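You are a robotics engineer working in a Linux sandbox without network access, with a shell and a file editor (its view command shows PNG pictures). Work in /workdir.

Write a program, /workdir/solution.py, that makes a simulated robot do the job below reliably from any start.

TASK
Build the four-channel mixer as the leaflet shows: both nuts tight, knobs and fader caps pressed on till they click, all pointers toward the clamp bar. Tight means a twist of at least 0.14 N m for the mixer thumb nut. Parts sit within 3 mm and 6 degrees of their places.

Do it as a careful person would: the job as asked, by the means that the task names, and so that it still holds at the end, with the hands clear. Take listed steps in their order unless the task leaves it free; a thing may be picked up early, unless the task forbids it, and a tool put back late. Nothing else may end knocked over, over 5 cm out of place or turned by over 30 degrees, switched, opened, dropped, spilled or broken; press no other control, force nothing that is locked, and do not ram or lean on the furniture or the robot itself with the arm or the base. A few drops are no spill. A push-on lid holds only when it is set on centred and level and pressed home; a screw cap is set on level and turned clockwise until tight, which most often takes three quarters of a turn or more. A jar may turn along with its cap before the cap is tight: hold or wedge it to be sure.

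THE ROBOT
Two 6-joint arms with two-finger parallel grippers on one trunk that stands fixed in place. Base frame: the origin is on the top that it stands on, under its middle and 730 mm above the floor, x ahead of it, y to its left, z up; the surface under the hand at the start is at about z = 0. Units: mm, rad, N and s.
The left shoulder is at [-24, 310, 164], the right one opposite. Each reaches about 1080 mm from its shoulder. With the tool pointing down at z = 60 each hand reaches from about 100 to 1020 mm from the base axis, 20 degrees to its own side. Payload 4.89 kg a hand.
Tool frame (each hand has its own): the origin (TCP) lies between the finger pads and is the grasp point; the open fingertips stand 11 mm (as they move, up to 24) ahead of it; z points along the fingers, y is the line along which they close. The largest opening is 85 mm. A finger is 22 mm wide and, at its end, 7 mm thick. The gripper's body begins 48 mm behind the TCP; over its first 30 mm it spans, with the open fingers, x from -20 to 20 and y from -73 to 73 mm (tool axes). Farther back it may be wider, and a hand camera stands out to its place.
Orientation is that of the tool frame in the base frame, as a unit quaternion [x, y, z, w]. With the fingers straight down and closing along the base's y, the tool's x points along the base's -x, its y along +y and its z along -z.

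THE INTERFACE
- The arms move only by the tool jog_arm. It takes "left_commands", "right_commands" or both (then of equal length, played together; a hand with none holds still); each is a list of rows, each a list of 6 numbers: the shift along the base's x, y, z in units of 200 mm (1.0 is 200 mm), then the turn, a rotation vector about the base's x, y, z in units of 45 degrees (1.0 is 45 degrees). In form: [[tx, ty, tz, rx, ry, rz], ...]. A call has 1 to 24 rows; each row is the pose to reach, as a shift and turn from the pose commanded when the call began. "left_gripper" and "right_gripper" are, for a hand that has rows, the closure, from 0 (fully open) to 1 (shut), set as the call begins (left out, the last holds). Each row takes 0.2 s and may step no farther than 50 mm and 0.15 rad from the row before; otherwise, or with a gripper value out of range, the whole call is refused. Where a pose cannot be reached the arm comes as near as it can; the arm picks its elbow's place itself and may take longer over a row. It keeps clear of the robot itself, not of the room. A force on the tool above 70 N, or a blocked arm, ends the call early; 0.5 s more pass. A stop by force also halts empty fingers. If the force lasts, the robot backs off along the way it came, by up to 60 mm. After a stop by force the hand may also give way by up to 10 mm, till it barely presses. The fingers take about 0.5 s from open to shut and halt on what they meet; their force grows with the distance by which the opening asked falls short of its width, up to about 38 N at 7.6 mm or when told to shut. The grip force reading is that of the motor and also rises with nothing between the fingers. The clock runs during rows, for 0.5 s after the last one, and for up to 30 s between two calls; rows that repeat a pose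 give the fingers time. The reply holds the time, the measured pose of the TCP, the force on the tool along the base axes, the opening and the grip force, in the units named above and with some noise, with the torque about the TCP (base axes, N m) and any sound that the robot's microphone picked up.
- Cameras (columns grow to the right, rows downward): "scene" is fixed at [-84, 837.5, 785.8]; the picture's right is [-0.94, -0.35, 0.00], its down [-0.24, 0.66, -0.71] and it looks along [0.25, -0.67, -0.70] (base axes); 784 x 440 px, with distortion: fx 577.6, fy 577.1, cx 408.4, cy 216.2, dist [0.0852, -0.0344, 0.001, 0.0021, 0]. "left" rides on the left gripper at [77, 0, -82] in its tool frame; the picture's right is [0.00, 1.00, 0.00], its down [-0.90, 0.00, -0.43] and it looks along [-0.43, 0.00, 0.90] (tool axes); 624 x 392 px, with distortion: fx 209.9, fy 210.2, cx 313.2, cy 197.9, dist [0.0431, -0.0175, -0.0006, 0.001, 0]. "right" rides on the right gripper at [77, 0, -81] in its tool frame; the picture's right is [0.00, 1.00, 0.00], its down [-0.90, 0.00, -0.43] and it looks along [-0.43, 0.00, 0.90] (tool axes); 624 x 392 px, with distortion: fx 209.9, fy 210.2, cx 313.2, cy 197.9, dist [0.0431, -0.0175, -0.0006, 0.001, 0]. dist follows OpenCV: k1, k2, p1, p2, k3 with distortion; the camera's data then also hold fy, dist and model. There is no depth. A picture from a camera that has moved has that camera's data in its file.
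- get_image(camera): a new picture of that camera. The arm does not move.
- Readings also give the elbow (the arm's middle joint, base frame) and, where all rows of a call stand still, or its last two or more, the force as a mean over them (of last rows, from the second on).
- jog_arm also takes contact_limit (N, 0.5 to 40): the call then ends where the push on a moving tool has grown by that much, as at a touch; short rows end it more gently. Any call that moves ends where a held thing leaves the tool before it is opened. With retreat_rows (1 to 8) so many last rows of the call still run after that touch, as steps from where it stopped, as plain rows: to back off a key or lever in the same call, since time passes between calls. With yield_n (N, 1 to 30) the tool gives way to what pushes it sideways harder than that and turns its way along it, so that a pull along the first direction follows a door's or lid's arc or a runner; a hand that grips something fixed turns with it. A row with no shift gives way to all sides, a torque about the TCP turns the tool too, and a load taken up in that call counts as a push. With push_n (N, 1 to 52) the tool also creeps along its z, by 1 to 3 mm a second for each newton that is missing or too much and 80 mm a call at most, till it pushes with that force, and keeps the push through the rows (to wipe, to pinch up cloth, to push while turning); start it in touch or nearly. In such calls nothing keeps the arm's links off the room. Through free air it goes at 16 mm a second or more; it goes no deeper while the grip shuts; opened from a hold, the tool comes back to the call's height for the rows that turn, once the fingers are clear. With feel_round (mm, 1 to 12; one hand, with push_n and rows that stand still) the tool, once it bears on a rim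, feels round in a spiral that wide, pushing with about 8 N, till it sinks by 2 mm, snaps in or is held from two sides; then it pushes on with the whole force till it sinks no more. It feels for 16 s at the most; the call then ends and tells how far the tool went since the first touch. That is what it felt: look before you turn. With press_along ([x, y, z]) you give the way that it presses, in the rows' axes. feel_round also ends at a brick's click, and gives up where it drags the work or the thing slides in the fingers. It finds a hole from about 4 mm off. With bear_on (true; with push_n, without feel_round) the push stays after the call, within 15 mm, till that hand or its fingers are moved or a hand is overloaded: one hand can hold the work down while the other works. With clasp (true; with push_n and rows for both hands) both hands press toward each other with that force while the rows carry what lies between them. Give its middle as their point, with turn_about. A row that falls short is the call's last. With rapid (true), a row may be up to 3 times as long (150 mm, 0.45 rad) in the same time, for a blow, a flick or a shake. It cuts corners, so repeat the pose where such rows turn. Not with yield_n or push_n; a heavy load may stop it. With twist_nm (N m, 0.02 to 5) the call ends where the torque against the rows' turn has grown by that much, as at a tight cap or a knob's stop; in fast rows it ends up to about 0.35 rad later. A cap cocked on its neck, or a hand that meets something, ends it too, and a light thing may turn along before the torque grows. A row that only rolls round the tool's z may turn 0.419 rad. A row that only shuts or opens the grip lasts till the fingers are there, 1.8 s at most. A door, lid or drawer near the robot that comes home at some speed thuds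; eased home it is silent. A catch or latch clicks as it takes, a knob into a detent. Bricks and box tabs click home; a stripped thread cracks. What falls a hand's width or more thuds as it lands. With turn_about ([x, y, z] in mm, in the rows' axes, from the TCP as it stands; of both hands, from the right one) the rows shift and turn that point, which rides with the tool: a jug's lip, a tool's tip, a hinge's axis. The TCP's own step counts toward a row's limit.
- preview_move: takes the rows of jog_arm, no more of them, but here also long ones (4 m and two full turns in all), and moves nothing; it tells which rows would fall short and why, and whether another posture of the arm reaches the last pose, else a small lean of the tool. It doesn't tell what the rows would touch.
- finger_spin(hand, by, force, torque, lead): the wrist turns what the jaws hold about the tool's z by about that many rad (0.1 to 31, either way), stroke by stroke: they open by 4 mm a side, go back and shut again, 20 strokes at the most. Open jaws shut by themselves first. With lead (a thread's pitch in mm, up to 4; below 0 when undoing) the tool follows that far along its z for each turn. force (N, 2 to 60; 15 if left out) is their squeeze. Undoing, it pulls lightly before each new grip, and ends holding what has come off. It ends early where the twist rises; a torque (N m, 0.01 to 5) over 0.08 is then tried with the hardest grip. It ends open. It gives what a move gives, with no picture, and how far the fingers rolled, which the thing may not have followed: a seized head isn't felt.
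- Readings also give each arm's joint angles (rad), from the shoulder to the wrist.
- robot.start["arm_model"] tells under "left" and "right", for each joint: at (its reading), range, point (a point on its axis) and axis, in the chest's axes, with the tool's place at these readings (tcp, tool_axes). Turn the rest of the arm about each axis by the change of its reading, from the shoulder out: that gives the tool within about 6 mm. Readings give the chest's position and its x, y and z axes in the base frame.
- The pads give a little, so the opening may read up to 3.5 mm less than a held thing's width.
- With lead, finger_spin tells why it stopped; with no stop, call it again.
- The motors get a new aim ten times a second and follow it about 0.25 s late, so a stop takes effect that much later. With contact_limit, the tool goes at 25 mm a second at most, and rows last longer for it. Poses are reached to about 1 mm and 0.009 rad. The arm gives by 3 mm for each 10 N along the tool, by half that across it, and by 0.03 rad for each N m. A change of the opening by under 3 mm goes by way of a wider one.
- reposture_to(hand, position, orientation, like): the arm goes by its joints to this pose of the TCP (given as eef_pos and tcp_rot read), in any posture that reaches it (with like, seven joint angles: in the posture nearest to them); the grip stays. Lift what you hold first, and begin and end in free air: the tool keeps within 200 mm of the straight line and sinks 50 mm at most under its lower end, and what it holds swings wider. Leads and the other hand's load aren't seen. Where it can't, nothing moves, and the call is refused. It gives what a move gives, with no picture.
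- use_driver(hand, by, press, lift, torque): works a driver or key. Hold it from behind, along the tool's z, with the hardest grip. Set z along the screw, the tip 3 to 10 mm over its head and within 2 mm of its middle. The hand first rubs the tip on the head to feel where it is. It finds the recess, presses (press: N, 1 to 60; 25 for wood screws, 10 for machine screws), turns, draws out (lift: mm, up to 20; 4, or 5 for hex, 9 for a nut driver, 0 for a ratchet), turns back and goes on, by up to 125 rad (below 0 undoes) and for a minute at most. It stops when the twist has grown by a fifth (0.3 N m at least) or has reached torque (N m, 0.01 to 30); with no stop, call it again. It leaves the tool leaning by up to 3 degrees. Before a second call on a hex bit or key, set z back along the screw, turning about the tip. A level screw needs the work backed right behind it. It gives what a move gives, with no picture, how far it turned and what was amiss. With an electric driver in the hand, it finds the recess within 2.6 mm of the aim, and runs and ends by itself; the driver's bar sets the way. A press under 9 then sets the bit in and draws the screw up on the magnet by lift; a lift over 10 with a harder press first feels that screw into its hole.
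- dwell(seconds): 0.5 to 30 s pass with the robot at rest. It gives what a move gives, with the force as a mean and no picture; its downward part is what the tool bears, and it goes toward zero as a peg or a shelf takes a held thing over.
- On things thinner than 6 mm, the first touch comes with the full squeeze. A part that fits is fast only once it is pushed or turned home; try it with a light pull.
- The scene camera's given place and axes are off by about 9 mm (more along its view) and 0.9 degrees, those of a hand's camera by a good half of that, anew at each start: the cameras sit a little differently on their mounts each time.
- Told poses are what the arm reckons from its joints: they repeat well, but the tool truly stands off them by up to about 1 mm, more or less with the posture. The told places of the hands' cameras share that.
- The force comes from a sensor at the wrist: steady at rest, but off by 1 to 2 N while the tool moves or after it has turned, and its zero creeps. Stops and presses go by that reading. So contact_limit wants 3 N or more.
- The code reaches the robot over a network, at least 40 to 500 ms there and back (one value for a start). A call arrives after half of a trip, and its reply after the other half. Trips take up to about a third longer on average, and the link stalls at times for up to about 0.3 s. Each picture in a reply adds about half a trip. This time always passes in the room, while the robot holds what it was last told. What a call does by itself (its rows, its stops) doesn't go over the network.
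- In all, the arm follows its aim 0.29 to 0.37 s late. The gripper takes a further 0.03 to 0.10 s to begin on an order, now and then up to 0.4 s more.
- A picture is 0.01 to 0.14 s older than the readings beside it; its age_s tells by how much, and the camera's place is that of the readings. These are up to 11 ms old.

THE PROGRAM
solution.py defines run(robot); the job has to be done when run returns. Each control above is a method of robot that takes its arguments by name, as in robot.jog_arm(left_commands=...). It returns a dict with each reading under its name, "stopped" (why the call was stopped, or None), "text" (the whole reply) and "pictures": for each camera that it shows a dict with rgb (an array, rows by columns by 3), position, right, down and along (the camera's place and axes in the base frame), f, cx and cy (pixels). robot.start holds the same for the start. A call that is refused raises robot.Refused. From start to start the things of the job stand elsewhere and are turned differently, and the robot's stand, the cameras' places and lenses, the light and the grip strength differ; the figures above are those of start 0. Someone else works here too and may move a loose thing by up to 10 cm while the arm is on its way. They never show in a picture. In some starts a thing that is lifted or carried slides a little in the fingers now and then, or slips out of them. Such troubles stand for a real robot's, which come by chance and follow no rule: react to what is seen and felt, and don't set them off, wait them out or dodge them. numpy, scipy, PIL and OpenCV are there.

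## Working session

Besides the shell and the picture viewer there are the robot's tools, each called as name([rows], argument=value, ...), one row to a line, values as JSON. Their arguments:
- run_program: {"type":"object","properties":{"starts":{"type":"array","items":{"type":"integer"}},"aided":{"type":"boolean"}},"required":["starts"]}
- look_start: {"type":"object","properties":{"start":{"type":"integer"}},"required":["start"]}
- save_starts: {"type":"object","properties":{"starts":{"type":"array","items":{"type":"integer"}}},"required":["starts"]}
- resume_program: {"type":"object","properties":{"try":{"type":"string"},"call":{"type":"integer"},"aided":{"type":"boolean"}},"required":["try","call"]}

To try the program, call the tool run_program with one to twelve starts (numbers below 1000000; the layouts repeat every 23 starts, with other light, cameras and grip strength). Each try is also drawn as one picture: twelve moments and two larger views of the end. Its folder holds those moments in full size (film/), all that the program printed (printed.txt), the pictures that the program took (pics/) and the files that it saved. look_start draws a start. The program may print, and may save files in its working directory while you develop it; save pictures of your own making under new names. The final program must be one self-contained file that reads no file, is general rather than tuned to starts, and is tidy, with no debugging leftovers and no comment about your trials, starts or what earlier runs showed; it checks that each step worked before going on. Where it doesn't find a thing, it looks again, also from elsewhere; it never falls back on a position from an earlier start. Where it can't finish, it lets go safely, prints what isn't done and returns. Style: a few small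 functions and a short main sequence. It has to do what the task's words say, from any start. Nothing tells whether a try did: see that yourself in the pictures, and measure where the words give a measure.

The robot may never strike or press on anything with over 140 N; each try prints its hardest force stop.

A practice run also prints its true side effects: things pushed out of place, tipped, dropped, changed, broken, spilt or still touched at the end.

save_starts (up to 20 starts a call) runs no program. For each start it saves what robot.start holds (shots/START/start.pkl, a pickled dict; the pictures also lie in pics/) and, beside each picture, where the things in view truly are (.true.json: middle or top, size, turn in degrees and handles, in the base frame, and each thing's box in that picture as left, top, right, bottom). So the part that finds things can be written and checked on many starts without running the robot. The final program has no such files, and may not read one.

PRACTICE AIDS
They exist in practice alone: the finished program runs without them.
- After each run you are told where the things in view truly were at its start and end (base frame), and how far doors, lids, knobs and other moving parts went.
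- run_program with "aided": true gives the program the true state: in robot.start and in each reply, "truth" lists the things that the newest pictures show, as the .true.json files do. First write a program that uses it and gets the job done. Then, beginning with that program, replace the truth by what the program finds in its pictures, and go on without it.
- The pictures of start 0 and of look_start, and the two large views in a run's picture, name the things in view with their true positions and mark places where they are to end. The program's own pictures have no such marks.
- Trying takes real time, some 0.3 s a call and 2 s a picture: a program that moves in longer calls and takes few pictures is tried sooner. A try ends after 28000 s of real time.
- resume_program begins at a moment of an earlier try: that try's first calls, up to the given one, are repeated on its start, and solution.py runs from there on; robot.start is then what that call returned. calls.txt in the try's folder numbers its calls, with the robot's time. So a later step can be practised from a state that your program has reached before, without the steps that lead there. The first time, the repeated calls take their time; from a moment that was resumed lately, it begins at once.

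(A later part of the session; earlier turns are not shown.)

```bash
cd /workdir && cat src/70_motion.py src/75_plan.py
```

```text
# ---------------------------------------------------------------- moving an arm

class Stuck(Exception):
    """The job can't go on."""


def tool(x, y, z, yaw=0.0, lean_x=0.0, lean_y=0.0):
    """A tool pose; at no yaw and no lean the fingers point down, with the camera on the robot's side."""
    return shift(x, y, z) @ turn(lean_x, lean_y) @ turn(z=yaw) @ DOWN


def above(pose, height):
    return shift(z=height) @ pose


def withdrawn(poses, height):
    """Tool poses raised by this height, with the finger pads keeping to their planes."""
    across, raised = poses[..., :3, 1], poses.copy()
    way = (0, 0, 1) - across * across[..., 2:]
    raised[..., :3, 3] += height * way / way[..., 2:]
    return raised


class Arm:
    """One arm. While the other one works it waits at its home."""

    def __init__(self, robot, side, scene):
        self.robot, self.side, self.scene, self.other = robot, side, scene, None
        self.foot = np.add(robot.start["arm_model"][side]["point"][0], robot.start["chest position"])
        self.mount, self.clicked = np.eye(4), False
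        self.load = self.hold = self.grip = None  # the kind of part in the hand, its pose in the tool frame, and how it was taken
        self.home = self.aim = View(robot.start["pictures"][side], side, self.mount, 85).tool
        self.bias = at(self.aim) - robot.start[f"{side}_eef_pos"]
        self.read(robot.start)

    def read(self, reply):
        self.pose = shift(*reply[f"{self.side}_eef_pos"] + self.bias)
        self.pose[:3, :3] = Rotation.from_quat(reply[f"{self.side}_tcp_rot"]).as_matrix()
        self.gap, self.text = reply[f"{self.side}_finger_gap"], reply["text"]
        self.clicked |= any(line.startswith("heard") and ("snap" in line or "click" in line) for line in self.text.splitlines())
        if self.load and self.gap < self.grip.width - 4:
            print(f"The {self.load.name} has slipped out of the {self.side} hand.")
            self.load = None

    def look(self):
        view = View(self.robot.get_image(camera=self.side)["pictures"][self.side], self.side, self.mount, self.gap)
        self.aim = self.pose = view.tool
        return view

    def play(self, poses, gap=None, **options):
        """Takes the tool through the poses, a row each; tells whether it got to the end."""
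        if gap is not None:
            options[f"{self.side}_gripper"] = 1 - gap / 85
        for first in range(0, len(poses), 24):
            rows = np.array(poses[first:first + 24])
            options[f"{self.side}_commands"] = np.c_[(at(rows) - at(self.aim)) / 200, rotvec(rows @ inv(self.aim)) / (pi / 4)].tolist()
            reply = self.robot.jog_arm(**options)
            self.read(reply)
            stopped = reply["stopped"] or "out of reach" in self.text
            self.aim = self.pose if stopped or "push_n" in options else rows[-1]
            if stopped:
                return False
        return True

    def stay(self, rows=1, gap=None, **options):
        return self.play([self.aim] * rows, gap, **options)

    def coordinates(self, pose):
        """The arguments of tool() for a pose, with the yaw that the wrist can reach without unwinding."""
        x, y, _ = at(pose) - HAND * pose[:3, 2] - self.foot
        middle = np.arctan2(y, x) + np.sign(self.foot[1]) * np.arcsin(min(1, WRIST_OFFSET / np.hypot(x, y)))
        return (*at(pose), middle + wrap(heading(pose @ DOWN) - middle), *tilt(pose @ DOWN)[:2])

    def slide(self, goal, gap=None, **options):
        """Goes straight to a pose nearby."""
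        return self.play([tool(*point) for point in between(self.coordinates(self.aim), self.coordinates(goal), 20, 0.1)], gap, **options)

    def balls(self, poses, gap):
        near, far, spare = posture(self.foot, poses)
        return near, far, carried(poses, hand_balls(gap)), spare

    def margins(self, poses, gap, solids, load=False):
        """Per tool pose, a row each: the room to spare round the fingers and the load, in the joints, and round the hand and arm."""
        near, far, hand, spare = self.balls(poses, gap)
        links, tips = np.concatenate([near[:, 6:], far], 1), finger_points(gap)
        if load:
            tips = np.r_[tips, carried(self.hold[None], self.load.balls)[0]]
        tips, other = carried(poses, tips), np.concatenate(self.other.balls(self.other.home[None], 50)[:3], 1)
        front = np.concatenate([hand, tips[:, 1::5]], 1)
        coarse = [spare, room_around(hand, solids) - 4, room_around(links, solids) - 8,
                  room_between(front, near) - 28, room_between(np.concatenate([links, front], 1), other) - 32]
        return np.vstack([room_around(tips, solids) - 1.2, 2 * np.array(coarse)])

    def margin(self, poses, gap, solids):
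        return self.margins(poses, gap, solids).min(0)

    def route(self, goal, gap):
        """The legs of a short, free way to the goal, or None. Near its ends it may be as narrow as they are."""
        solids, gaps = self.scene.solids(), {round(self.gap), round(gap)}

        def margins(points):
            return np.min([self.margins(np.array([tool(*point) for point in points]), width, solids, self.load) for width in gaps], 0)

        def exits(here):
            firsts = ([[], [self.coordinates(tool(*here) @ shift(z=-70))]]
                      + [[(*here[:2], z, *here[3:])] for z in (105, 135, 165, 230) if z > here[2] + 5])
            seconds = [(x, y, z, here[3], 0, 0) for x, y, z in ((320, here[1], 200), (320, 0.6 * here[1], 130), (300, 0, 200))]
            return [[here, *first] for first in firsts] + [[here, *first, second] for first in firsts[:3] for second in seconds]

        @lru_cache(None)
        def free(a, b):
            points = between(a, b, 12, 0.08)
            away = norm((points[:, None] - ends) * (1, 1, 0, 60, 150, 150), axis=2)
            return (margins(points) >= np.minimum(12, (narrowest[:, None] + 0.1 * away).min(2))).all()

        def length(corners):
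            steps = np.diff(corners, axis=0)
            return np.maximum(norm(steps[:, :3], axis=1), 200 * norm(steps[:, 3:], axis=1)).sum() + 60 * len(corners)

        ends = [self.coordinates(self.aim), self.coordinates(goal)]
        room = margins(ends)
        narrowest = np.minimum(room, room.min(0).clip(0)) - 2
        for corners in sorted((out + back[::-1] for out in exits(ends[0]) for back in exits(ends[1])), key=length):
            legs = list(zip(corners, corners[1:]))
            if room[:, 1].min() > -2 and all(free(*leg) for leg in legs[-1:] + legs):
                return legs

    def go(self, goal, gap=None):
        """Goes to the goal round whatever is in the way; tells whether it got there."""
        if norm(at(self.other.aim) - at(self.other.home)) > 8 and not self.other.go(self.other.home, 0):
            raise Stuck(f"the {self.other.side} arm can't make way")
        load = self.load
        for _ in range(3):
            legs, pace = self.route(goal, self.gap if gap is None else gap), (45, 0.14) if load else (55, 0.33)
            if not legs:
                break
            if self.play([tool(*point) for a, b in legs for point in (*between(a, b, *pace), b)], gap, rapid=not load):
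                return True
            if self.load is not load or "left the tool" not in self.text:
                break
        return False

    def settle_at(self, home):
        if not self.go(home, 0):
            raise Stuck(f"the {self.side} arm can't get out of the way")
        self.home = home


def between(a, b, step, swing):
    """Even steps from one set of tool coordinates to another."""
    change = np.subtract(b, a)
    count = int(max(norm(change[:3]) / step, (abs(change[3]) + norm(change[4:])) / swing)) + 1
    return np.linspace(a, b, count + 1)[1:]


# ---------------------------------------------------------------- planning

HOVER = 36  # height over a grip from which the hand looks and comes down
Grip = namedtuple("Grip", "cost arm pose width opening")  # pose: the tool in the part's frame
Move = namedtuple("Move", "grip place station")  # to a place in the case's frame, or else to a free spot, as the part lying there


def awkwardness(arm, poses, gap, solids):
    """A cost for working at each tool pose, coming from above; infinite where there is no room."""
    margins = arm.margin(np.concatenate([withdrawn(poses, height) for height in (0, HOVER / 2, HOVER)]), gap, solids).reshape(3, -1)
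    cost = np.arccos(np.minimum(-poses[:, 2, 2], 1)) - 0.3 * np.minimum(margins.min(0), 3) - 0.04 * np.minimum(margins[2], 25)
    return np.where(margins.min(0) > 0, cost + 0.004 * np.maximum(norm(at(poses) - arm.foot, axis=1), 550), np.inf)


def finger_places(kind, pose, solids, straight):
    """Cost, tool pose in the part's frame, width and opening of the best place for the fingers at each handle and lean."""
    offsets = np.array([(0, 0)] if straight else list(product((0, 3, -3, 6, -6), (0, 2, -1.5, -3, -4.5))))
    leans = [(0, 0)] if straight else product(np.arange(-12, 12) * pi / 12, (0, 0.15, -0.15, 0.3, -0.3))
    for handle, (lean, skew) in product(kind.handles, leans):
        depth = handle.depth + abs(skew) * handle.width / 2 - tip_reach(handle.width)
        nominal = handle.frame @ turn(y=lean) @ turn(x=skew) @ DOWN @ shift(z=depth)
        if (straight and handle.cost) or (pose @ nominal)[2, 2] > -0.45:
            continue
        tools, options = np.array([nominal @ shift(aside, 0, deeper) for aside, deeper in offsets]), []
        firm = offsets[:, 1] >= 6 * abs(skew) - handle.spare
        for extra, penalty in ((12, 0), (6, 0.4)):
            opened, shut = finger_points(handle.width + extra), finger_points(handle.width)
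            room = room_around(carried(pose @ tools, np.r_[opened, shut]), solids) - 1.3
            own = room_around(carried(tools, np.r_[opened, hand_balls(handle.width)]), [(np.eye(4), kind.shape.solids)]) - 1
            overhang = np.clip(kind.shape.corners[:, 2].min() - apply(tools, shut[:, :3])[..., 2].min(1), 0, 5)
            cost = handle.cost + penalty + 5 * abs(skew) + 0.05 * abs(offsets[:, 0]) + 0.25 * abs(offsets[:, 1]) + 0.25 * overhang
            options += [(cost[i] - 0.3 * min(room[i], 3), cost[i], tools[i], handle.width, handle.width + extra)
                        for i in np.flatnonzero(firm & (room > 0) & (own > 0))]
        if options:
            yield min(options, key=lambda option: option[0])[1:]


def grips(cell, part, pose, straight):
    """The ways for either arm to take a part that lies at this pose, the best first; if straight, only those fit for building."""
    found, solids = [], cell.scene.solids(part)
    for cost, place, width, opening in finger_places(part.kind, pose, cell.scene.solids(part, at(pose)), straight):
        both = np.array([place, place @ turn(z=pi)])
        for arm in cell.arms:
            for grip, extra in zip(both, awkwardness(arm, pose @ both, opening, solids)):
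                if extra < np.inf:
                    found.append(Grip(cost + extra + effort(arm, arm.aim, pose @ grip) + cell.distrust(pose @ grip),
                                      arm, grip, width, opening))
    return sorted((grip for grip in found if grip.cost < np.inf), key=lambda grip: grip.cost)


def effort(arm, start, goal):
    change = np.subtract(arm.coordinates(goal), arm.coordinates(start))
    return 0.0008 * norm(change[:3]) + 0.12 * norm(change[3:])


def can_carry(part, grip, pose, goal):
    """Whether a part, lifted from a pose in this grip, has a free way to the goal."""
    arm, scene = copy(grip.arm), copy(grip.arm.scene)
    scene.loose = [other for other in scene.loose if other is not part]
    arm.scene, arm.aim, arm.gap, arm.load, arm.hold = scene, above(pose @ grip.pose, HOVER), grip.width, part.kind, inv(grip.pose)
    return bool(arm.route(goal @ grip.pose, grip.width))


def direct_move(cell, part, pose, step):
    """The best move that takes a part from this pose right to its place, or None."""
    options, solids = [], cell.scene.solids(part)
    for grip in grips(cell, part, pose, True)[:12]:
        places = step.place @ part.kind.twins
        tools = above(cell.scene.case @ places @ grip.pose, part.kind.drop + 1.5)
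        for place, goal, cost in zip(places, tools, awkwardness(grip.arm, tools, grip.width + 6, solids)):
            if cost < np.inf:
                options.append((grip.cost + cost + effort(grip.arm, pose @ grip.pose, goal), Move(grip, place, None)))
    moves = (move for _, move in sorted(options, key=lambda option: option[0])[:6])
    return next((move for move in moves if can_carry(part, move.grip, pose, above(cell.scene.case @ move.place, part.kind.rise))), None)


def stations(cell, part, grip, rest):
    """Free, level places where a part in this grip can be laid down in this way, the best first."""
    scene, kind, random = cell.scene, part.kind, np.random.default_rng(0)
    tools = rest.turns @ grip.pose
    turns = rest.turns[(tools[:, 2, 2] < -0.45) & (abs(tools[:, 2, 1]) < 0.35)]
    if not len(turns):
        return []
    poses = turns[random.integers(len(turns), size=1500)]
    poses[:, :3, 3] = apply(scene.bench, random.uniform((-170, -380, 0), (70, 380, 0), (len(poses), 3)))
    ground = scene.floor(at(poses))
    poses[:, 2, 3] = ground - apply(poses, kind.shape.corners)[..., 2].min(1)
    handy = np.min([norm((at(poses) - arm.foot)[:, :2], axis=1) for arm in cell.arms], 0) > 270
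    poses = poses[handy & (np.ptp(scene.ground(kind, poses, 20), axis=1) < 1) & (ground < 10)]
    room = room_around(carried(poses, kind.balls), scene.things(part) + [(scene.case, CASE_HULL)] + TRUNK)
    poses, room = poses[room > 16][:80], room[room > 16][:80]
    if not len(poses):
        return []
    cost = awkwardness(grip.arm, above(poses @ grip.pose, 5), grip.width + 12, scene.solids(part)) - 0.03 * room
    cost += [effort(grip.arm, part.pose @ grip.pose, pose @ grip.pose) + 0.002 * norm(at(pose) - at(scene.case)) for pose in poses]
    return [Part(kind, poses[i], rest) for i in np.argsort(cost) if cost[i] < np.inf]


def first_move(cell, part, pose, step, stops):
    """The first move of a way to the part's place on which it is laid down so many times, or None."""
    if not stops:
        return direct_move(cell, part, pose, step)
    ways = product(grips(cell, part, pose, False), part.kind.sideways if stops > 1 else part.kind.rests[:1])
    moves = (Move(grip, None, station) for grip, rest in ways for station in stations(cell, part, grip, rest)[:2])
    for move in islice(moves, 16):
        if first_move(cell, part, move.station.pose, step, stops - 1) and can_carry(part, move.grip, pose, above(move.station.pose, 20)):
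            return move


def drag_move(cell, part):
    """A move that slides a part under the shut fingertips to where it can be gripped, or None."""
    scene, kind, solids = cell.scene, part.kind, cell.scene.solids(part)
    poses = np.array([shift(*reach * spin[:3, 0]) for reach in (30, 60) for spin in spins(12)]) @ part.pose
    room = [room_around(carried(above(part.pose + f * (poses - part.pose), 3), kind.balls), solids) for f in (0.25, 0.5, 0.75, 1)]
    poses = poses[(np.min(room, 0) > 0.5) & (np.ptp(scene.ground(kind, poses, 18), axis=1) < 1)]
    top = np.r_[at(part.pose)[:2], apply(part.pose, kind.shape.corners)[:, 2].max()]
    tools = np.array([tool(0, 0, 0, yaw, *lean * spin[:2, 0])
                      for yaw in np.arange(8) * pi / 4 for spin in spins(8) for lean in (0, 0.25, 0.5)])
    for pose, tips in zip(tools, apply(tools, finger_points(0)[:, :3])):
        pose[:3, 3] = top - tips[tips[:, 2] < tips[:, 2].min() + 0.5].mean(0)
    options = []
    for pose in sorted(poses, key=lambda pose: -room_around(carried(pose[None], kind.balls), scene.things(part))[0])[:8]:
        for grip, arm in product(grips(cell, part, pose, False)[:1], cell.arms):
            costs = sum(awkwardness(arm, above(shift(*way) @ tools, 1), 0, solids) for way in (np.zeros(3), at(pose) - at(part.pose)))
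            costs += [cell.distrust(pose) for pose in tools]
            options.append(Move(Grip(costs.min() + grip.cost, arm, inv(part.pose) @ tools[costs.argmin()], 0, 0),
                                None, Part(kind, pose, part.rest)))
    return min((move for move in options if move.grip.cost < np.inf), key=lambda move: move.grip.cost, default=None)


def plan(cell, part, step):
    """A part goes right to its place if it can; else it is first stood up in the open, and before that laid there on its side."""
    for stops in range(3):
        if move := first_move(cell, part, part.pose, step, stops):
            return move
    return drag_move(cell, part)


def vantage(cell, point, direction):
    """An arm and a tool pose for a close view of a point, about from this direction; or None."""
    options, solids = [], cell.scene.solids()
    leans = [(0, 0)] + [0.45 * spin[:2, 0] for spin in spins(6)]
    ways = [(spin @ turn(y=slant))[:3, 2] for spin in spins(12) for slant in (0.45, 0.8)]
    for arm in cell.arms:
        poses, costs = [], []
        for yaw, lean in product(np.arange(-6, 6) * pi / 6, leans):
            pose = tool(0, 0, 0, yaw, *lean)
            camera = pose @ CAMERAS[arm.side]
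            for way in ways:
                right, down, along = -way @ camera[:3, :3]
                if abs(right) < 0.7 * along and -0.5 * along < down < 0.03 * along:
                    poses.append(shift(*point + 180 * way - at(camera)) @ pose)
                    costs.append(4 * norm(way - direction) + effort(arm, arm.aim, poses[-1]))
        costs = np.where(arm.margin(np.array(poses), 0, solids) > 14, costs, np.inf)
        clear = (i for i in np.argsort(costs)
                 if costs[i] < np.inf and not hidden(cell.scene.fixtures(), at(poses[i] @ CAMERAS[arm.side]), point[None])[0])
        options += [(costs[i], arm, poses[i]) for i in islice(clear, 1)]
    return min(options, key=lambda option: option[0])[1:] if options else None
```

```bash
cd /workdir && cat src/80_work.py
```

```text
# ---------------------------------------------------------------- looking round

class Cell:
    """The robot's two arms and what they know."""

    def __init__(self, robot):
        self.scene, self.tried = Scene(), []
        self.arms = left, right = [Arm(robot, side, self.scene) for side in ("left", "right")]
        left.other, right.other = right, left

    def distrust(self, pose):
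        """A cost for a grip like one that has been tried for this step before; infinite after three times."""
        count = sum(close(pose, earlier, 15, 0.2) for earlier in self.tried)
        return 1.5 * count if count < 3 else np.inf


def spot_case(scene, view):
    """The case's pose in a view, found by its row of coloured labels, or None."""
    sketch = scene.assembly(10)
    poses = np.array([shift(x, 0, FACE) @ turn(z=yaw) for x in range(200, 400, 3) for yaw in np.linspace(-0.3, 0.3, 13)])
    poses = np.array([shift(y=y) for y in range(-260, 260, 4)])[:, None] @ poses
    labels = view.pixels(apply(inv(view.pose) @ poses, np.array([block.centre for block in CASE_FRAME if block.colour])))
    colours = sum(np.minimum(sample(likeness(view.logs, colour), labels[:, :, i]), 0.2) for i, colour in enumerate(CHANNELS))
    poses = poses.reshape(-1, 4, 4)[np.argsort(-colours.ravel())[:1000]]
    spread = np.array([4, 4, 6, 0, 0, 0.02])
    cases = [fit(sketch, climb(sketch, pose, [view], spread), [view], spread)
             for pose in poses[np.argsort(-rating(sketch, poses, [view]))[:5]]]
    case = max(cases, key=lambda pose: agreement(sketch, pose, [view]))
    return case if agreement(sketch, case, [view]) > 0.5 else None


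def find_case(cell):
    """Draws the hands back from the wall, finds the case and sends the arms to either side of it."""
    scene, (left, right) = cell.scene, cell.arms
    for arm in cell.arms:
        arm.settle_at(tool(320, at(arm.aim)[1], 260))
    right.settle_at(tool(330, -430, 260))
    for y, yaw in ((0, 0), (-80, 0.5), (100, -0.5)):
        left.settle_at(tool(320, y, 240, yaw))
        if (case := spot_case(scene, left.look())) is not None:
            scene.case = shift(*at(case)[:2], FACE) @ turn(z=heading(case))
            scene.bench = above(scene.case, -FACE)
            return
    raise Stuck("the case isn't in sight")


def solve_mount(scene, views, sightings):
    """The case's pose and the camera's mounting error that best fit these views of the case and of the shut finger pads."""
    rows = np.vstack([np.c_[np.eye(3)[:, :2], -view.told[:3, :3]] for view in views])
    x, y, *offset = np.linalg.lstsq(rows, np.concatenate([at(case) - [0, 0, FACE] for case in sightings]), rcond=None)[0]
    guess, shape = shift(x, y, FACE) @ turn(z=np.median([heading(case) for case in sightings])), scene.assembly()
    spread = [9, 9, 0.01, 0.001, 0.001, 0.1, 4, 4, 8, 0.01, 0.01, 0.01]
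    terms = [(view, shape, lambda v, change: inv(v.told @ nudge(change[6:])) @ guess @ nudge(change)) for view in views]
    change = adjust(terms, spread, (6, 4, 3, 2, 2), np.r_[np.zeros(6), offset, np.zeros(3)])
    for view in map(copy, views):
        view.free = np.ones_like(view.free)
        terms.append((view, Shape(SHUT_PADS, 1), lambda v, change: inv(v.told @ nudge(change[6:])) @ v.tool))
    change = adjust(terms, spread, (3, 2, 2), change)
    return guess @ nudge(change), nudge(change[6:])


def calibrate(arm):
    """Finds how the camera truly sits on this hand, from views of the case from several sides."""
    scene, side, views, sightings = arm.scene, np.sign(arm.foot[1]), [], []
    for x, y, z, yaw in ((0, 0, 170, 110), (0, 0, 170, -10), (0, 0, 170, -130), (37, 50, 120, 0), (0, 0, 150, -70), (10, 0, 150, 50)):
        if arm.go(shift(*at(scene.bench)) @ tool(x, side * y, z, side * radians(yaw)), 0):
            view = arm.look()
            if (case := spot_case(scene, view)) is not None:
                views.append(view)
                sightings.append(case)
        if len(views) >= 4:
            case, mount = solve_mount(scene, views, sightings)
            for view in views:
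                view.correct(mount)
            if agreement(scene.assembly(), case, views) > 0.65:
                scene.case, scene.bench, arm.mount = case, above(case, -FACE), mount
                return
    raise Stuck(f"the {arm.side} camera's views of the case don't agree")


def lookouts(arm, yaw=0.0):
    """Tool poses from which this arm's camera covers its side of the table."""
    middle = at(arm.scene.bench)[1]
    places = {"left": [(190, 110, 190, 0.26), (320, middle + 230, 200, 0.26), (340, middle + 410, 200, 0.17)],
              "right": [(430, middle - 70, 190, 0), (190, -130, 190, 0.26), (290, middle - 270, 190, 0.26),
                        (430, middle - 340, 190, 0), (330, middle - 490, 190, 0.17)]}
    return [tool(min(x, 380) if yaw else x, y, z, yaw, 0, lean) for x, y, z, lean in places[arm.side]]


def survey(cell):
    """Calibrates both cameras, measures the board and finds the loose parts."""
    scene, views = cell.scene, []
    for arm in cell.arms:
        calibrate(arm)
        views += [arm.look() for pose in lookouts(arm) if arm.go(pose, 0)]
        arm.settle_at(tool(330, at(scene.bench)[1] + 400 * np.sign(arm.foot[1]), 250))
    scene.bench = fit(Shape([BOARD], 6), scene.bench, [view.among([(scene.case, CASE_HULL)]) for view in views], [2, 2, 0, 0, 0, 0.005])
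    scene.search(views)


def search_stops(cell, kind, last, here, yaw):
    """Arms and poses to look for a part from: round where the last hand was, close to faint sightings, and all over the table."""
    def close_ups():
        return filter(None, (vantage(cell, at(part.pose), unit(part.pose[:3, 2] + [0, 0, 2]))
                             for part in cell.scene.likeliest_doubts(kind)))

    tour = sorted(((arm, pose) for arm in cell.arms for pose in lookouts(arm, yaw)), key=lambda stop: norm(at(stop[1]) - here[:3]))
    return chain([(last, tool(*here[:2], 160, here[3] + yaw + side)) for side in (0, 2.1, -2.1)], close_ups(), tour, close_ups())


def find(cell, kind):
    """The loose parts of this kind, those on the case first. Looks for missing ones, from ever other sides while none is known."""
    scene, views, last = cell.scene, [], max(cell.arms, key=lambda arm: norm(at(arm.aim) - at(arm.home)))
    here = last.coordinates(last.aim)
    for yaw in (0, 1.2, -1.2, 2.3):
        for arm, pose in takewhile(lambda _: kind in scene.missing(), search_stops(cell, kind, last, here, yaw)):
            if arm.go(pose, 0):
                views = views[-9:] + [arm.look()]
                scene.search(views[-1:], views[:-1], 0.38 if yaw else FAIR)
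        if parts := [part for part in scene.loose if part.kind is kind]:
            return sorted(parts, key=lambda part: -part.score - part.pose[2, 2] - part.studied - 9 * part.on_case)
    raise Stuck(f"no loose {kind.name} is in sight")


def study(cell, part):
    """Checks a sighting from the side that the part leans to and from the opposite one."""
    leaning = unit(part.pose[:3, 2] * [1, 1, 0] + [0, 0.05, 0])
    for sense in (1, -1):
        arm, pose = vantage(cell, at(part.pose), unit(sense * leaning + [0, 0, 1])) or (None, None)
        if arm and arm.go(pose, 0) and not (part := cell.scene.review(arm.look(), part)):
            return
    part.studied = True
    if len(part.views) < 2:
        cell.scene.dismiss(part)


# ---------------------------------------------------------------- handling parts

def let_go(arm, extra=6):
    """Opens the fingers a little and lifts them clear."""
    arm.load = None
    arm.stay(2, min(85, arm.gap + extra))
    arm.slide(withdrawn(arm.aim, HOVER))


def put_back(arm):
    """Lowers the load right where it is till it bears, and lets go."""
    arm.slide(above(arm.aim, -at(arm.aim)[2]), contact_limit=4)
    let_go(arm, 12)


def come_down(cell, part, grip):
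    """Looks at a part from just above and lowers the hand most of the way; gives the part as it is seen now, or None."""
    arm, scene, planned = grip.arm, cell.scene, part.pose @ grip.pose
    if arm.go(withdrawn(planned, HOVER), grip.opening):
        if not (part := scene.review(arm.look(), part)):
            return None
        twins = part.pose @ part.kind.twins
        part.pose = twins[norm(rotvec(twins @ grip.pose @ inv(planned)), axis=1).argmin()]
        goal = part.pose @ grip.pose
        if not close(goal, planned, 5, 0.3):
            return None
        if arm.margin(goal[None], grip.opening, scene.solids(part))[0] > -1.2 and arm.slide(withdrawn(goal, 22)):
            return part
    cell.tried.append(planned)
    return None


def fetch(cell, part, grip):
    """Takes a part and lifts it, off the case gently; tells whether it is in the hand."""
    if not (part := come_down(cell, part, grip)):
        return False
    arm, goal = grip.arm, part.pose @ grip.pose
    cell.tried.append(goal)
    gently = {"contact_limit": 4 + part.kind.radius / 8} if cell.scene.floor(at(part.pose)[None])[0] > 10 else {}
    if arm.slide(goal, contact_limit=8) and arm.stay(1, 0) and -3 < arm.gap - grip.width < 4:
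        arm.load, arm.hold, arm.grip = part.kind, inv(grip.pose), grip
    if arm.load and arm.slide(above(goal, HOVER), **gently) and arm.load:
        cell.scene.loose.remove(part)
        return True
    if arm.gap < 3:
        cell.scene.dismiss(part)
    arm.load = None
    arm.stay(2, grip.opening)
    arm.slide(withdrawn(goal, HOVER))
    return False


def drag(cell, part, move):
    """Presses on a part with the shut fingertips and slides it into the open."""
    arm, way = move.grip.arm, at(move.station.pose) - at(part.pose)
    if part := come_down(cell, part, move.grip):
        cell.tried.append(part.pose @ move.grip.pose)
        arm.slide(withdrawn(arm.aim, -25), contact_limit=4)
        arm.play([shift(*way * f) @ arm.aim for f in np.r_[0, 0, np.linspace(0, 1, 10)]], push_n=8)
        arm.slide(withdrawn(arm.aim, HOVER + 10), 50)
        cell.scene.loose[cell.scene.loose.index(part)] = move.station
        cell.scene.review(arm.look(), move.station)


def measure_hold(arm, view):
    """Finds how the load sits in the fingers, where it may have slid or turned; tells whether the view shows it there."""
    kind, taken, options = arm.load, inv(arm.grip.pose), []
    spin, slip = 0.3 if kind in KNOBS.values() else 0.015, 3.5 + kind.radius / 20
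    for hold, spread, handicap in ((taken, [1.5, 0.5, 0, 0, 0, spin], 0), (taken, [slip, 0.5, 0, 0, 0, spin], 0.02),
                                   (arm.hold, [slip, 0.5, 4, 0, 0, spin], 0.05),
                                   (arm.hold, [slip, 0.5, 4, spin / 5, min(0.25, 8 / kind.radius), spin], 0.08)):
        pose = fit(kind.shape, climb(kind.sketch, view.tool @ hold, [view], np.array(spread), view.tool), [view], spread, view.tool)
        options.append((agreement(kind.shape, pose, [view]) - handicap, pose))
    score, pose = max(options, key=lambda option: option[0])
    if score < LIKELY:
        return False
    arm.hold = inv(view.tool) @ (along_pointer(view, pose) if kind in KNOBS.values() else pose)
    return True


def set_down(cell, arm, station=None):
    """Lays the load down at a free spot; if this grip allows no way to one, puts it back."""
    held = Part(arm.load, arm.aim @ arm.hold)
    spare = (part for rest in held.kind.rests[:1] + held.kind.sideways for part in stations(cell, held, arm.grip, rest)[:3])
    for part in chain([station] if station else [], spare):
        arrived = arm.go(above(part.pose @ arm.grip.pose, 20))
        if not arm.load:
            return
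        if arrived:
            measure_hold(arm, arm.look())
            goal = above(part.pose @ inv(arm.hold), 20)
            if close(goal, arm.aim, 4, 0.1) or not arm.go(goal):
                goal = arm.aim
            part.pose = above(goal @ arm.hold, at(part.pose)[2] - at(goal @ arm.hold)[2])
            arm.slide(above(part.pose @ inv(arm.hold), -1.5), contact_limit=4)
            let_go(arm, 12)
            cell.scene.loose.append(part)
            return
    cell.tried += [above(arm.aim, -HOVER)] * 3
    put_back(arm)


def line_up(scene, arm, kind, place):
    """Brings the load over its place, seeing both in one picture; gives the tool pose that seats it, or None."""
    for _ in range(4):
        if not arm.go(above(scene.case @ place @ inv(arm.hold), kind.rise)) or not arm.load:
            return None
        view = arm.look()
        if not measure_hold(arm, view) or not scene.follow_case(view, [(view.tool @ arm.hold, kind.shape.solids)]):
            return None
        goal = scene.case @ place @ inv(arm.hold)
        if goal[2, 2] > (-0.998 if kind is NUT else -0.95) or arm.margin(above(goal, kind.drop + 2)[None], arm.gap, scene.solids())[0] < -1:
            return None
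        if close(above(goal, kind.rise), arm.aim, 3, 0.08):
            return goal if arm.slide(above(goal, kind.rise - 5)) and arm.load else None


def height(arm, goal):
    return at(arm.pose)[2] - at(goal)[2]


def lower(arm, goal, slack):
    """Lowers the load till it bears, and if need be eases or feels it in; tells whether it is within slack of its seat."""
    arm.aim, arm.clicked = arm.pose, False
    arm.play([above(goal, height(arm, goal) - 2), above(goal, -1)], contact_limit=4)
    for feeling in ({}, {"feel_round": 3}):
        if arm.load and not arm.clicked and height(arm, goal) > slack:
            arm.stay(5, push_n=9, **feeling)
    return arm.clicked or (arm.load and height(arm, goal) < slack)


def lay_in(arm, goal):
    return lower(arm, goal, arm.load.drop + 2.5)


def press_on(arm, goal):
    """Presses the load on till it clicks; if it slides in the fingers instead, presses on its top with their shut tips."""
    if lower(arm, goal, 5) and not arm.clicked:
        arm.stay(4, push_n=20)
        if not arm.clicked:
            let_go(arm)
            arm.slide(above(goal, 22), 0)
            arm.slide(goal, contact_limit=4)
            arm.stay(5, push_n=30)
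    return arm.clicked


def free_yaws(arm, pose):
    """The range of yaws round a pose through which the open hand can turn."""
    x, y, z, yaw = arm.coordinates(pose)[:4]
    yaws = yaw + np.arange(-56, 57) * 0.1
    blocked = arm.margin(np.array([tool(x, y, z, angle) for angle in yaws]), 31, arm.scene.solids()) < 1.5
    return yaws[:56][blocked[:56]].max(initial=yaws[0]) + 0.2, yaws[57:][blocked[57:]].min(initial=yaws[-1]) - 0.2


def run_down(arm, stud, seat, angle, low, high):
    """Spins a nut down in strokes from the high yaw to the low one, with a grip so light that it slips at the end."""
    level = seat + 3
    for _ in range(int(np.ceil(angle / (high - low)))):
        back = [tool(*stud, level, yaw) for yaw in np.linspace(arm.coordinates(arm.aim)[3], high, 15)]
        sunk = max(level - PITCH * (high - low) / (2 * pi), seat - 1)
        forth, level = [tool(*stud, *point) for point in np.linspace((level, high), (sunk, low), 15)], sunk
        if not arm.play([arm.aim] + back, 31):
            return
        arm.play(forth[:1] + forth, 19)
        if arm.gap < 20.3:
            return


def twist(arm, angle, torque):
    """Turns a nut by up to this angle; tells whether it came to resist with this torque."""
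    arm.read(arm.robot.finger_spin(hand=arm.side, by=angle, force=35, torque=torque, lead=PITCH))
    arm.aim = arm.pose
    return "rose to the torque" in arm.text


def screw_on(arm, goal):
    """Starts the nut on its stud, runs it down and tightens it well beyond the 0.14 N m that are asked for."""
    lower(arm, goal, 0)
    if not arm.load or height(arm, goal) > 5.8:
        return False
    start, stud, (low, high) = arm.aim, at(arm.pose @ arm.hold)[:2], free_yaws(arm, above(goal, 2))
    turned = np.clip(arm.coordinates(start)[3] - low, 0, 2.5)
    arm.play([shift(*stud) @ turn(z=-angle) @ shift(*-stud) @ start for angle in np.arange(0, turned + 0.01, 0.14)], push_n=5)
    arm.load = None
    arm.stay(2, 31)
    arm.aim = arm.pose
    run_down(arm, stud, at(goal @ arm.hold @ arm.grip.pose)[2], THREAD - turned, low, high)
    if arm.gap < 20.3:
        return False
    if not any(twist(arm, 4, 0.2) and (twist(arm, 1, 0.34) or twist(arm, 1, 0.2)) for _ in range(12)):
        raise Stuck("the thumb nut won't come tight")
    return True


def seen_at_place(scene, step, view):
    """The step's part as a view shows it in its place or resting just over it, or None."""
    place, kind = scene.case @ step.place, step.kind
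    views = [view.among([(scene.case, CASE_FRAME[:3])] + scene.things(near=at(place)))]
    rest = kind.rests[-1 if kind.long else 0]._replace(spread=np.array([0.5, 0.5, 2, 0, 0, kind.level[5]]), handicap=0)
    part = Part(kind, climb(kind.sketch, place, views, rest.spread), rest, views).refined()
    if kind in KNOBS.values():
        part.pose = along_pointer(view, part.pose)
    return part if part.score > FAIR and at(part.pose)[2] > at(place)[2] - 4 else None


def sits_right(part, place):
    """Whether a part is all the way down in its place and points the right way."""
    sunk = max(0, at(place)[2] - at(part.pose)[2])
    return any(close(above(pose, sunk), place, 3, radians(6)) for pose in part.pose @ part.kind.twins)


def inspect(scene, arm, step, fast):
    """Lets go and looks; tells whether the step is done. A part that is there but isn't home counts as loose again."""
    let_go(arm)
    view = arm.look()
    scene.follow_case(view, [(scene.case @ step.place, step.kind.shape.solids)])
    part = seen_at_place(scene, step, view)
    right = part and sits_right(part, scene.case @ step.place)
    if fast and not right:
        scene.flaws.append(f"{step.kind.name} (fast, but not seen to sit right)")
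    if fast or (right and step.kind.long):
        return True
    if part:
        scene.admit(part)
    return False


def build_in(scene, step, move):
    """Puts the load in its place; tells whether it has clicked, come tight or, if it is only to lie there, is seen to."""
    arm, kind = move.grip.arm, step.kind
    seat = screw_on if kind is NUT else lay_in if kind.long else press_on
    for _ in range(3):
        if not arm.load or (goal := line_up(scene, arm, kind, move.place)) is None:
            break
        if seat(arm, goal):
            return inspect(scene, arm, step, not kind.long)
        if arm.load:
            arm.slide(above(goal, kind.rise))
    over = norm((at(arm.pose @ arm.hold) - at(scene.case @ step.place))[:2]) < 10
    return over and not arm.load and inspect(scene, arm, step, False)


def do_step(cell, step):
    """Brings one part to its place, by way of free spots if it lies badly."""
    cell.tried = []
    for _ in range(24):
        parts = find(cell, step.kind)
        if (parts[0].pose[2, 2] < 0.98 or parts[0].on_case) and not parts[0].studied:
            study(cell, parts[0])
            continue
        part, move = next(((part, move) for part in parts if (move := plan(cell, part, step)) or part.on_case), (parts[0], None))
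        if not move:
            cell.scene.dismiss(part)
            continue
        if not move.grip.width:
            drag(cell, part, move)
        elif fetch(cell, part, move.grip) and not move.station and build_in(cell.scene, step, move):
            cell.scene.built.append(step)
            return
        if move.grip.arm.load:
            set_down(cell, move.grip.arm, move.station)
    raise Stuck(f"the {step.kind.name} can't be brought to its place")


def withdraw(cell):
    """Lays down what a hand still holds and takes the hands away from the work."""
    for arm in cell.arms:
        with suppress(Stuck, arm.robot.Refused):
            if arm.load:
                put_back(arm)
            if norm(at(arm.aim) - at(arm.home)) > 8:
                arm.go(arm.home)


def report(scene):
    undone = scene.flaws + [step.kind.name for step in STEPS[len(scene.built):]]
    print(f"Not done: {', '.join(undone)}." if undone else "The mixer is built.")


def run(robot):
    cell = Cell(robot)
    try:
        find_case(cell)
        survey(cell)
        for step in STEPS:
            do_step(cell, step)
    except (Stuck, robot.Refused) as trouble:
        print(f"Stopped: {trouble}.")
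    finally:
        withdraw(cell)
        report(cell.scene)
```

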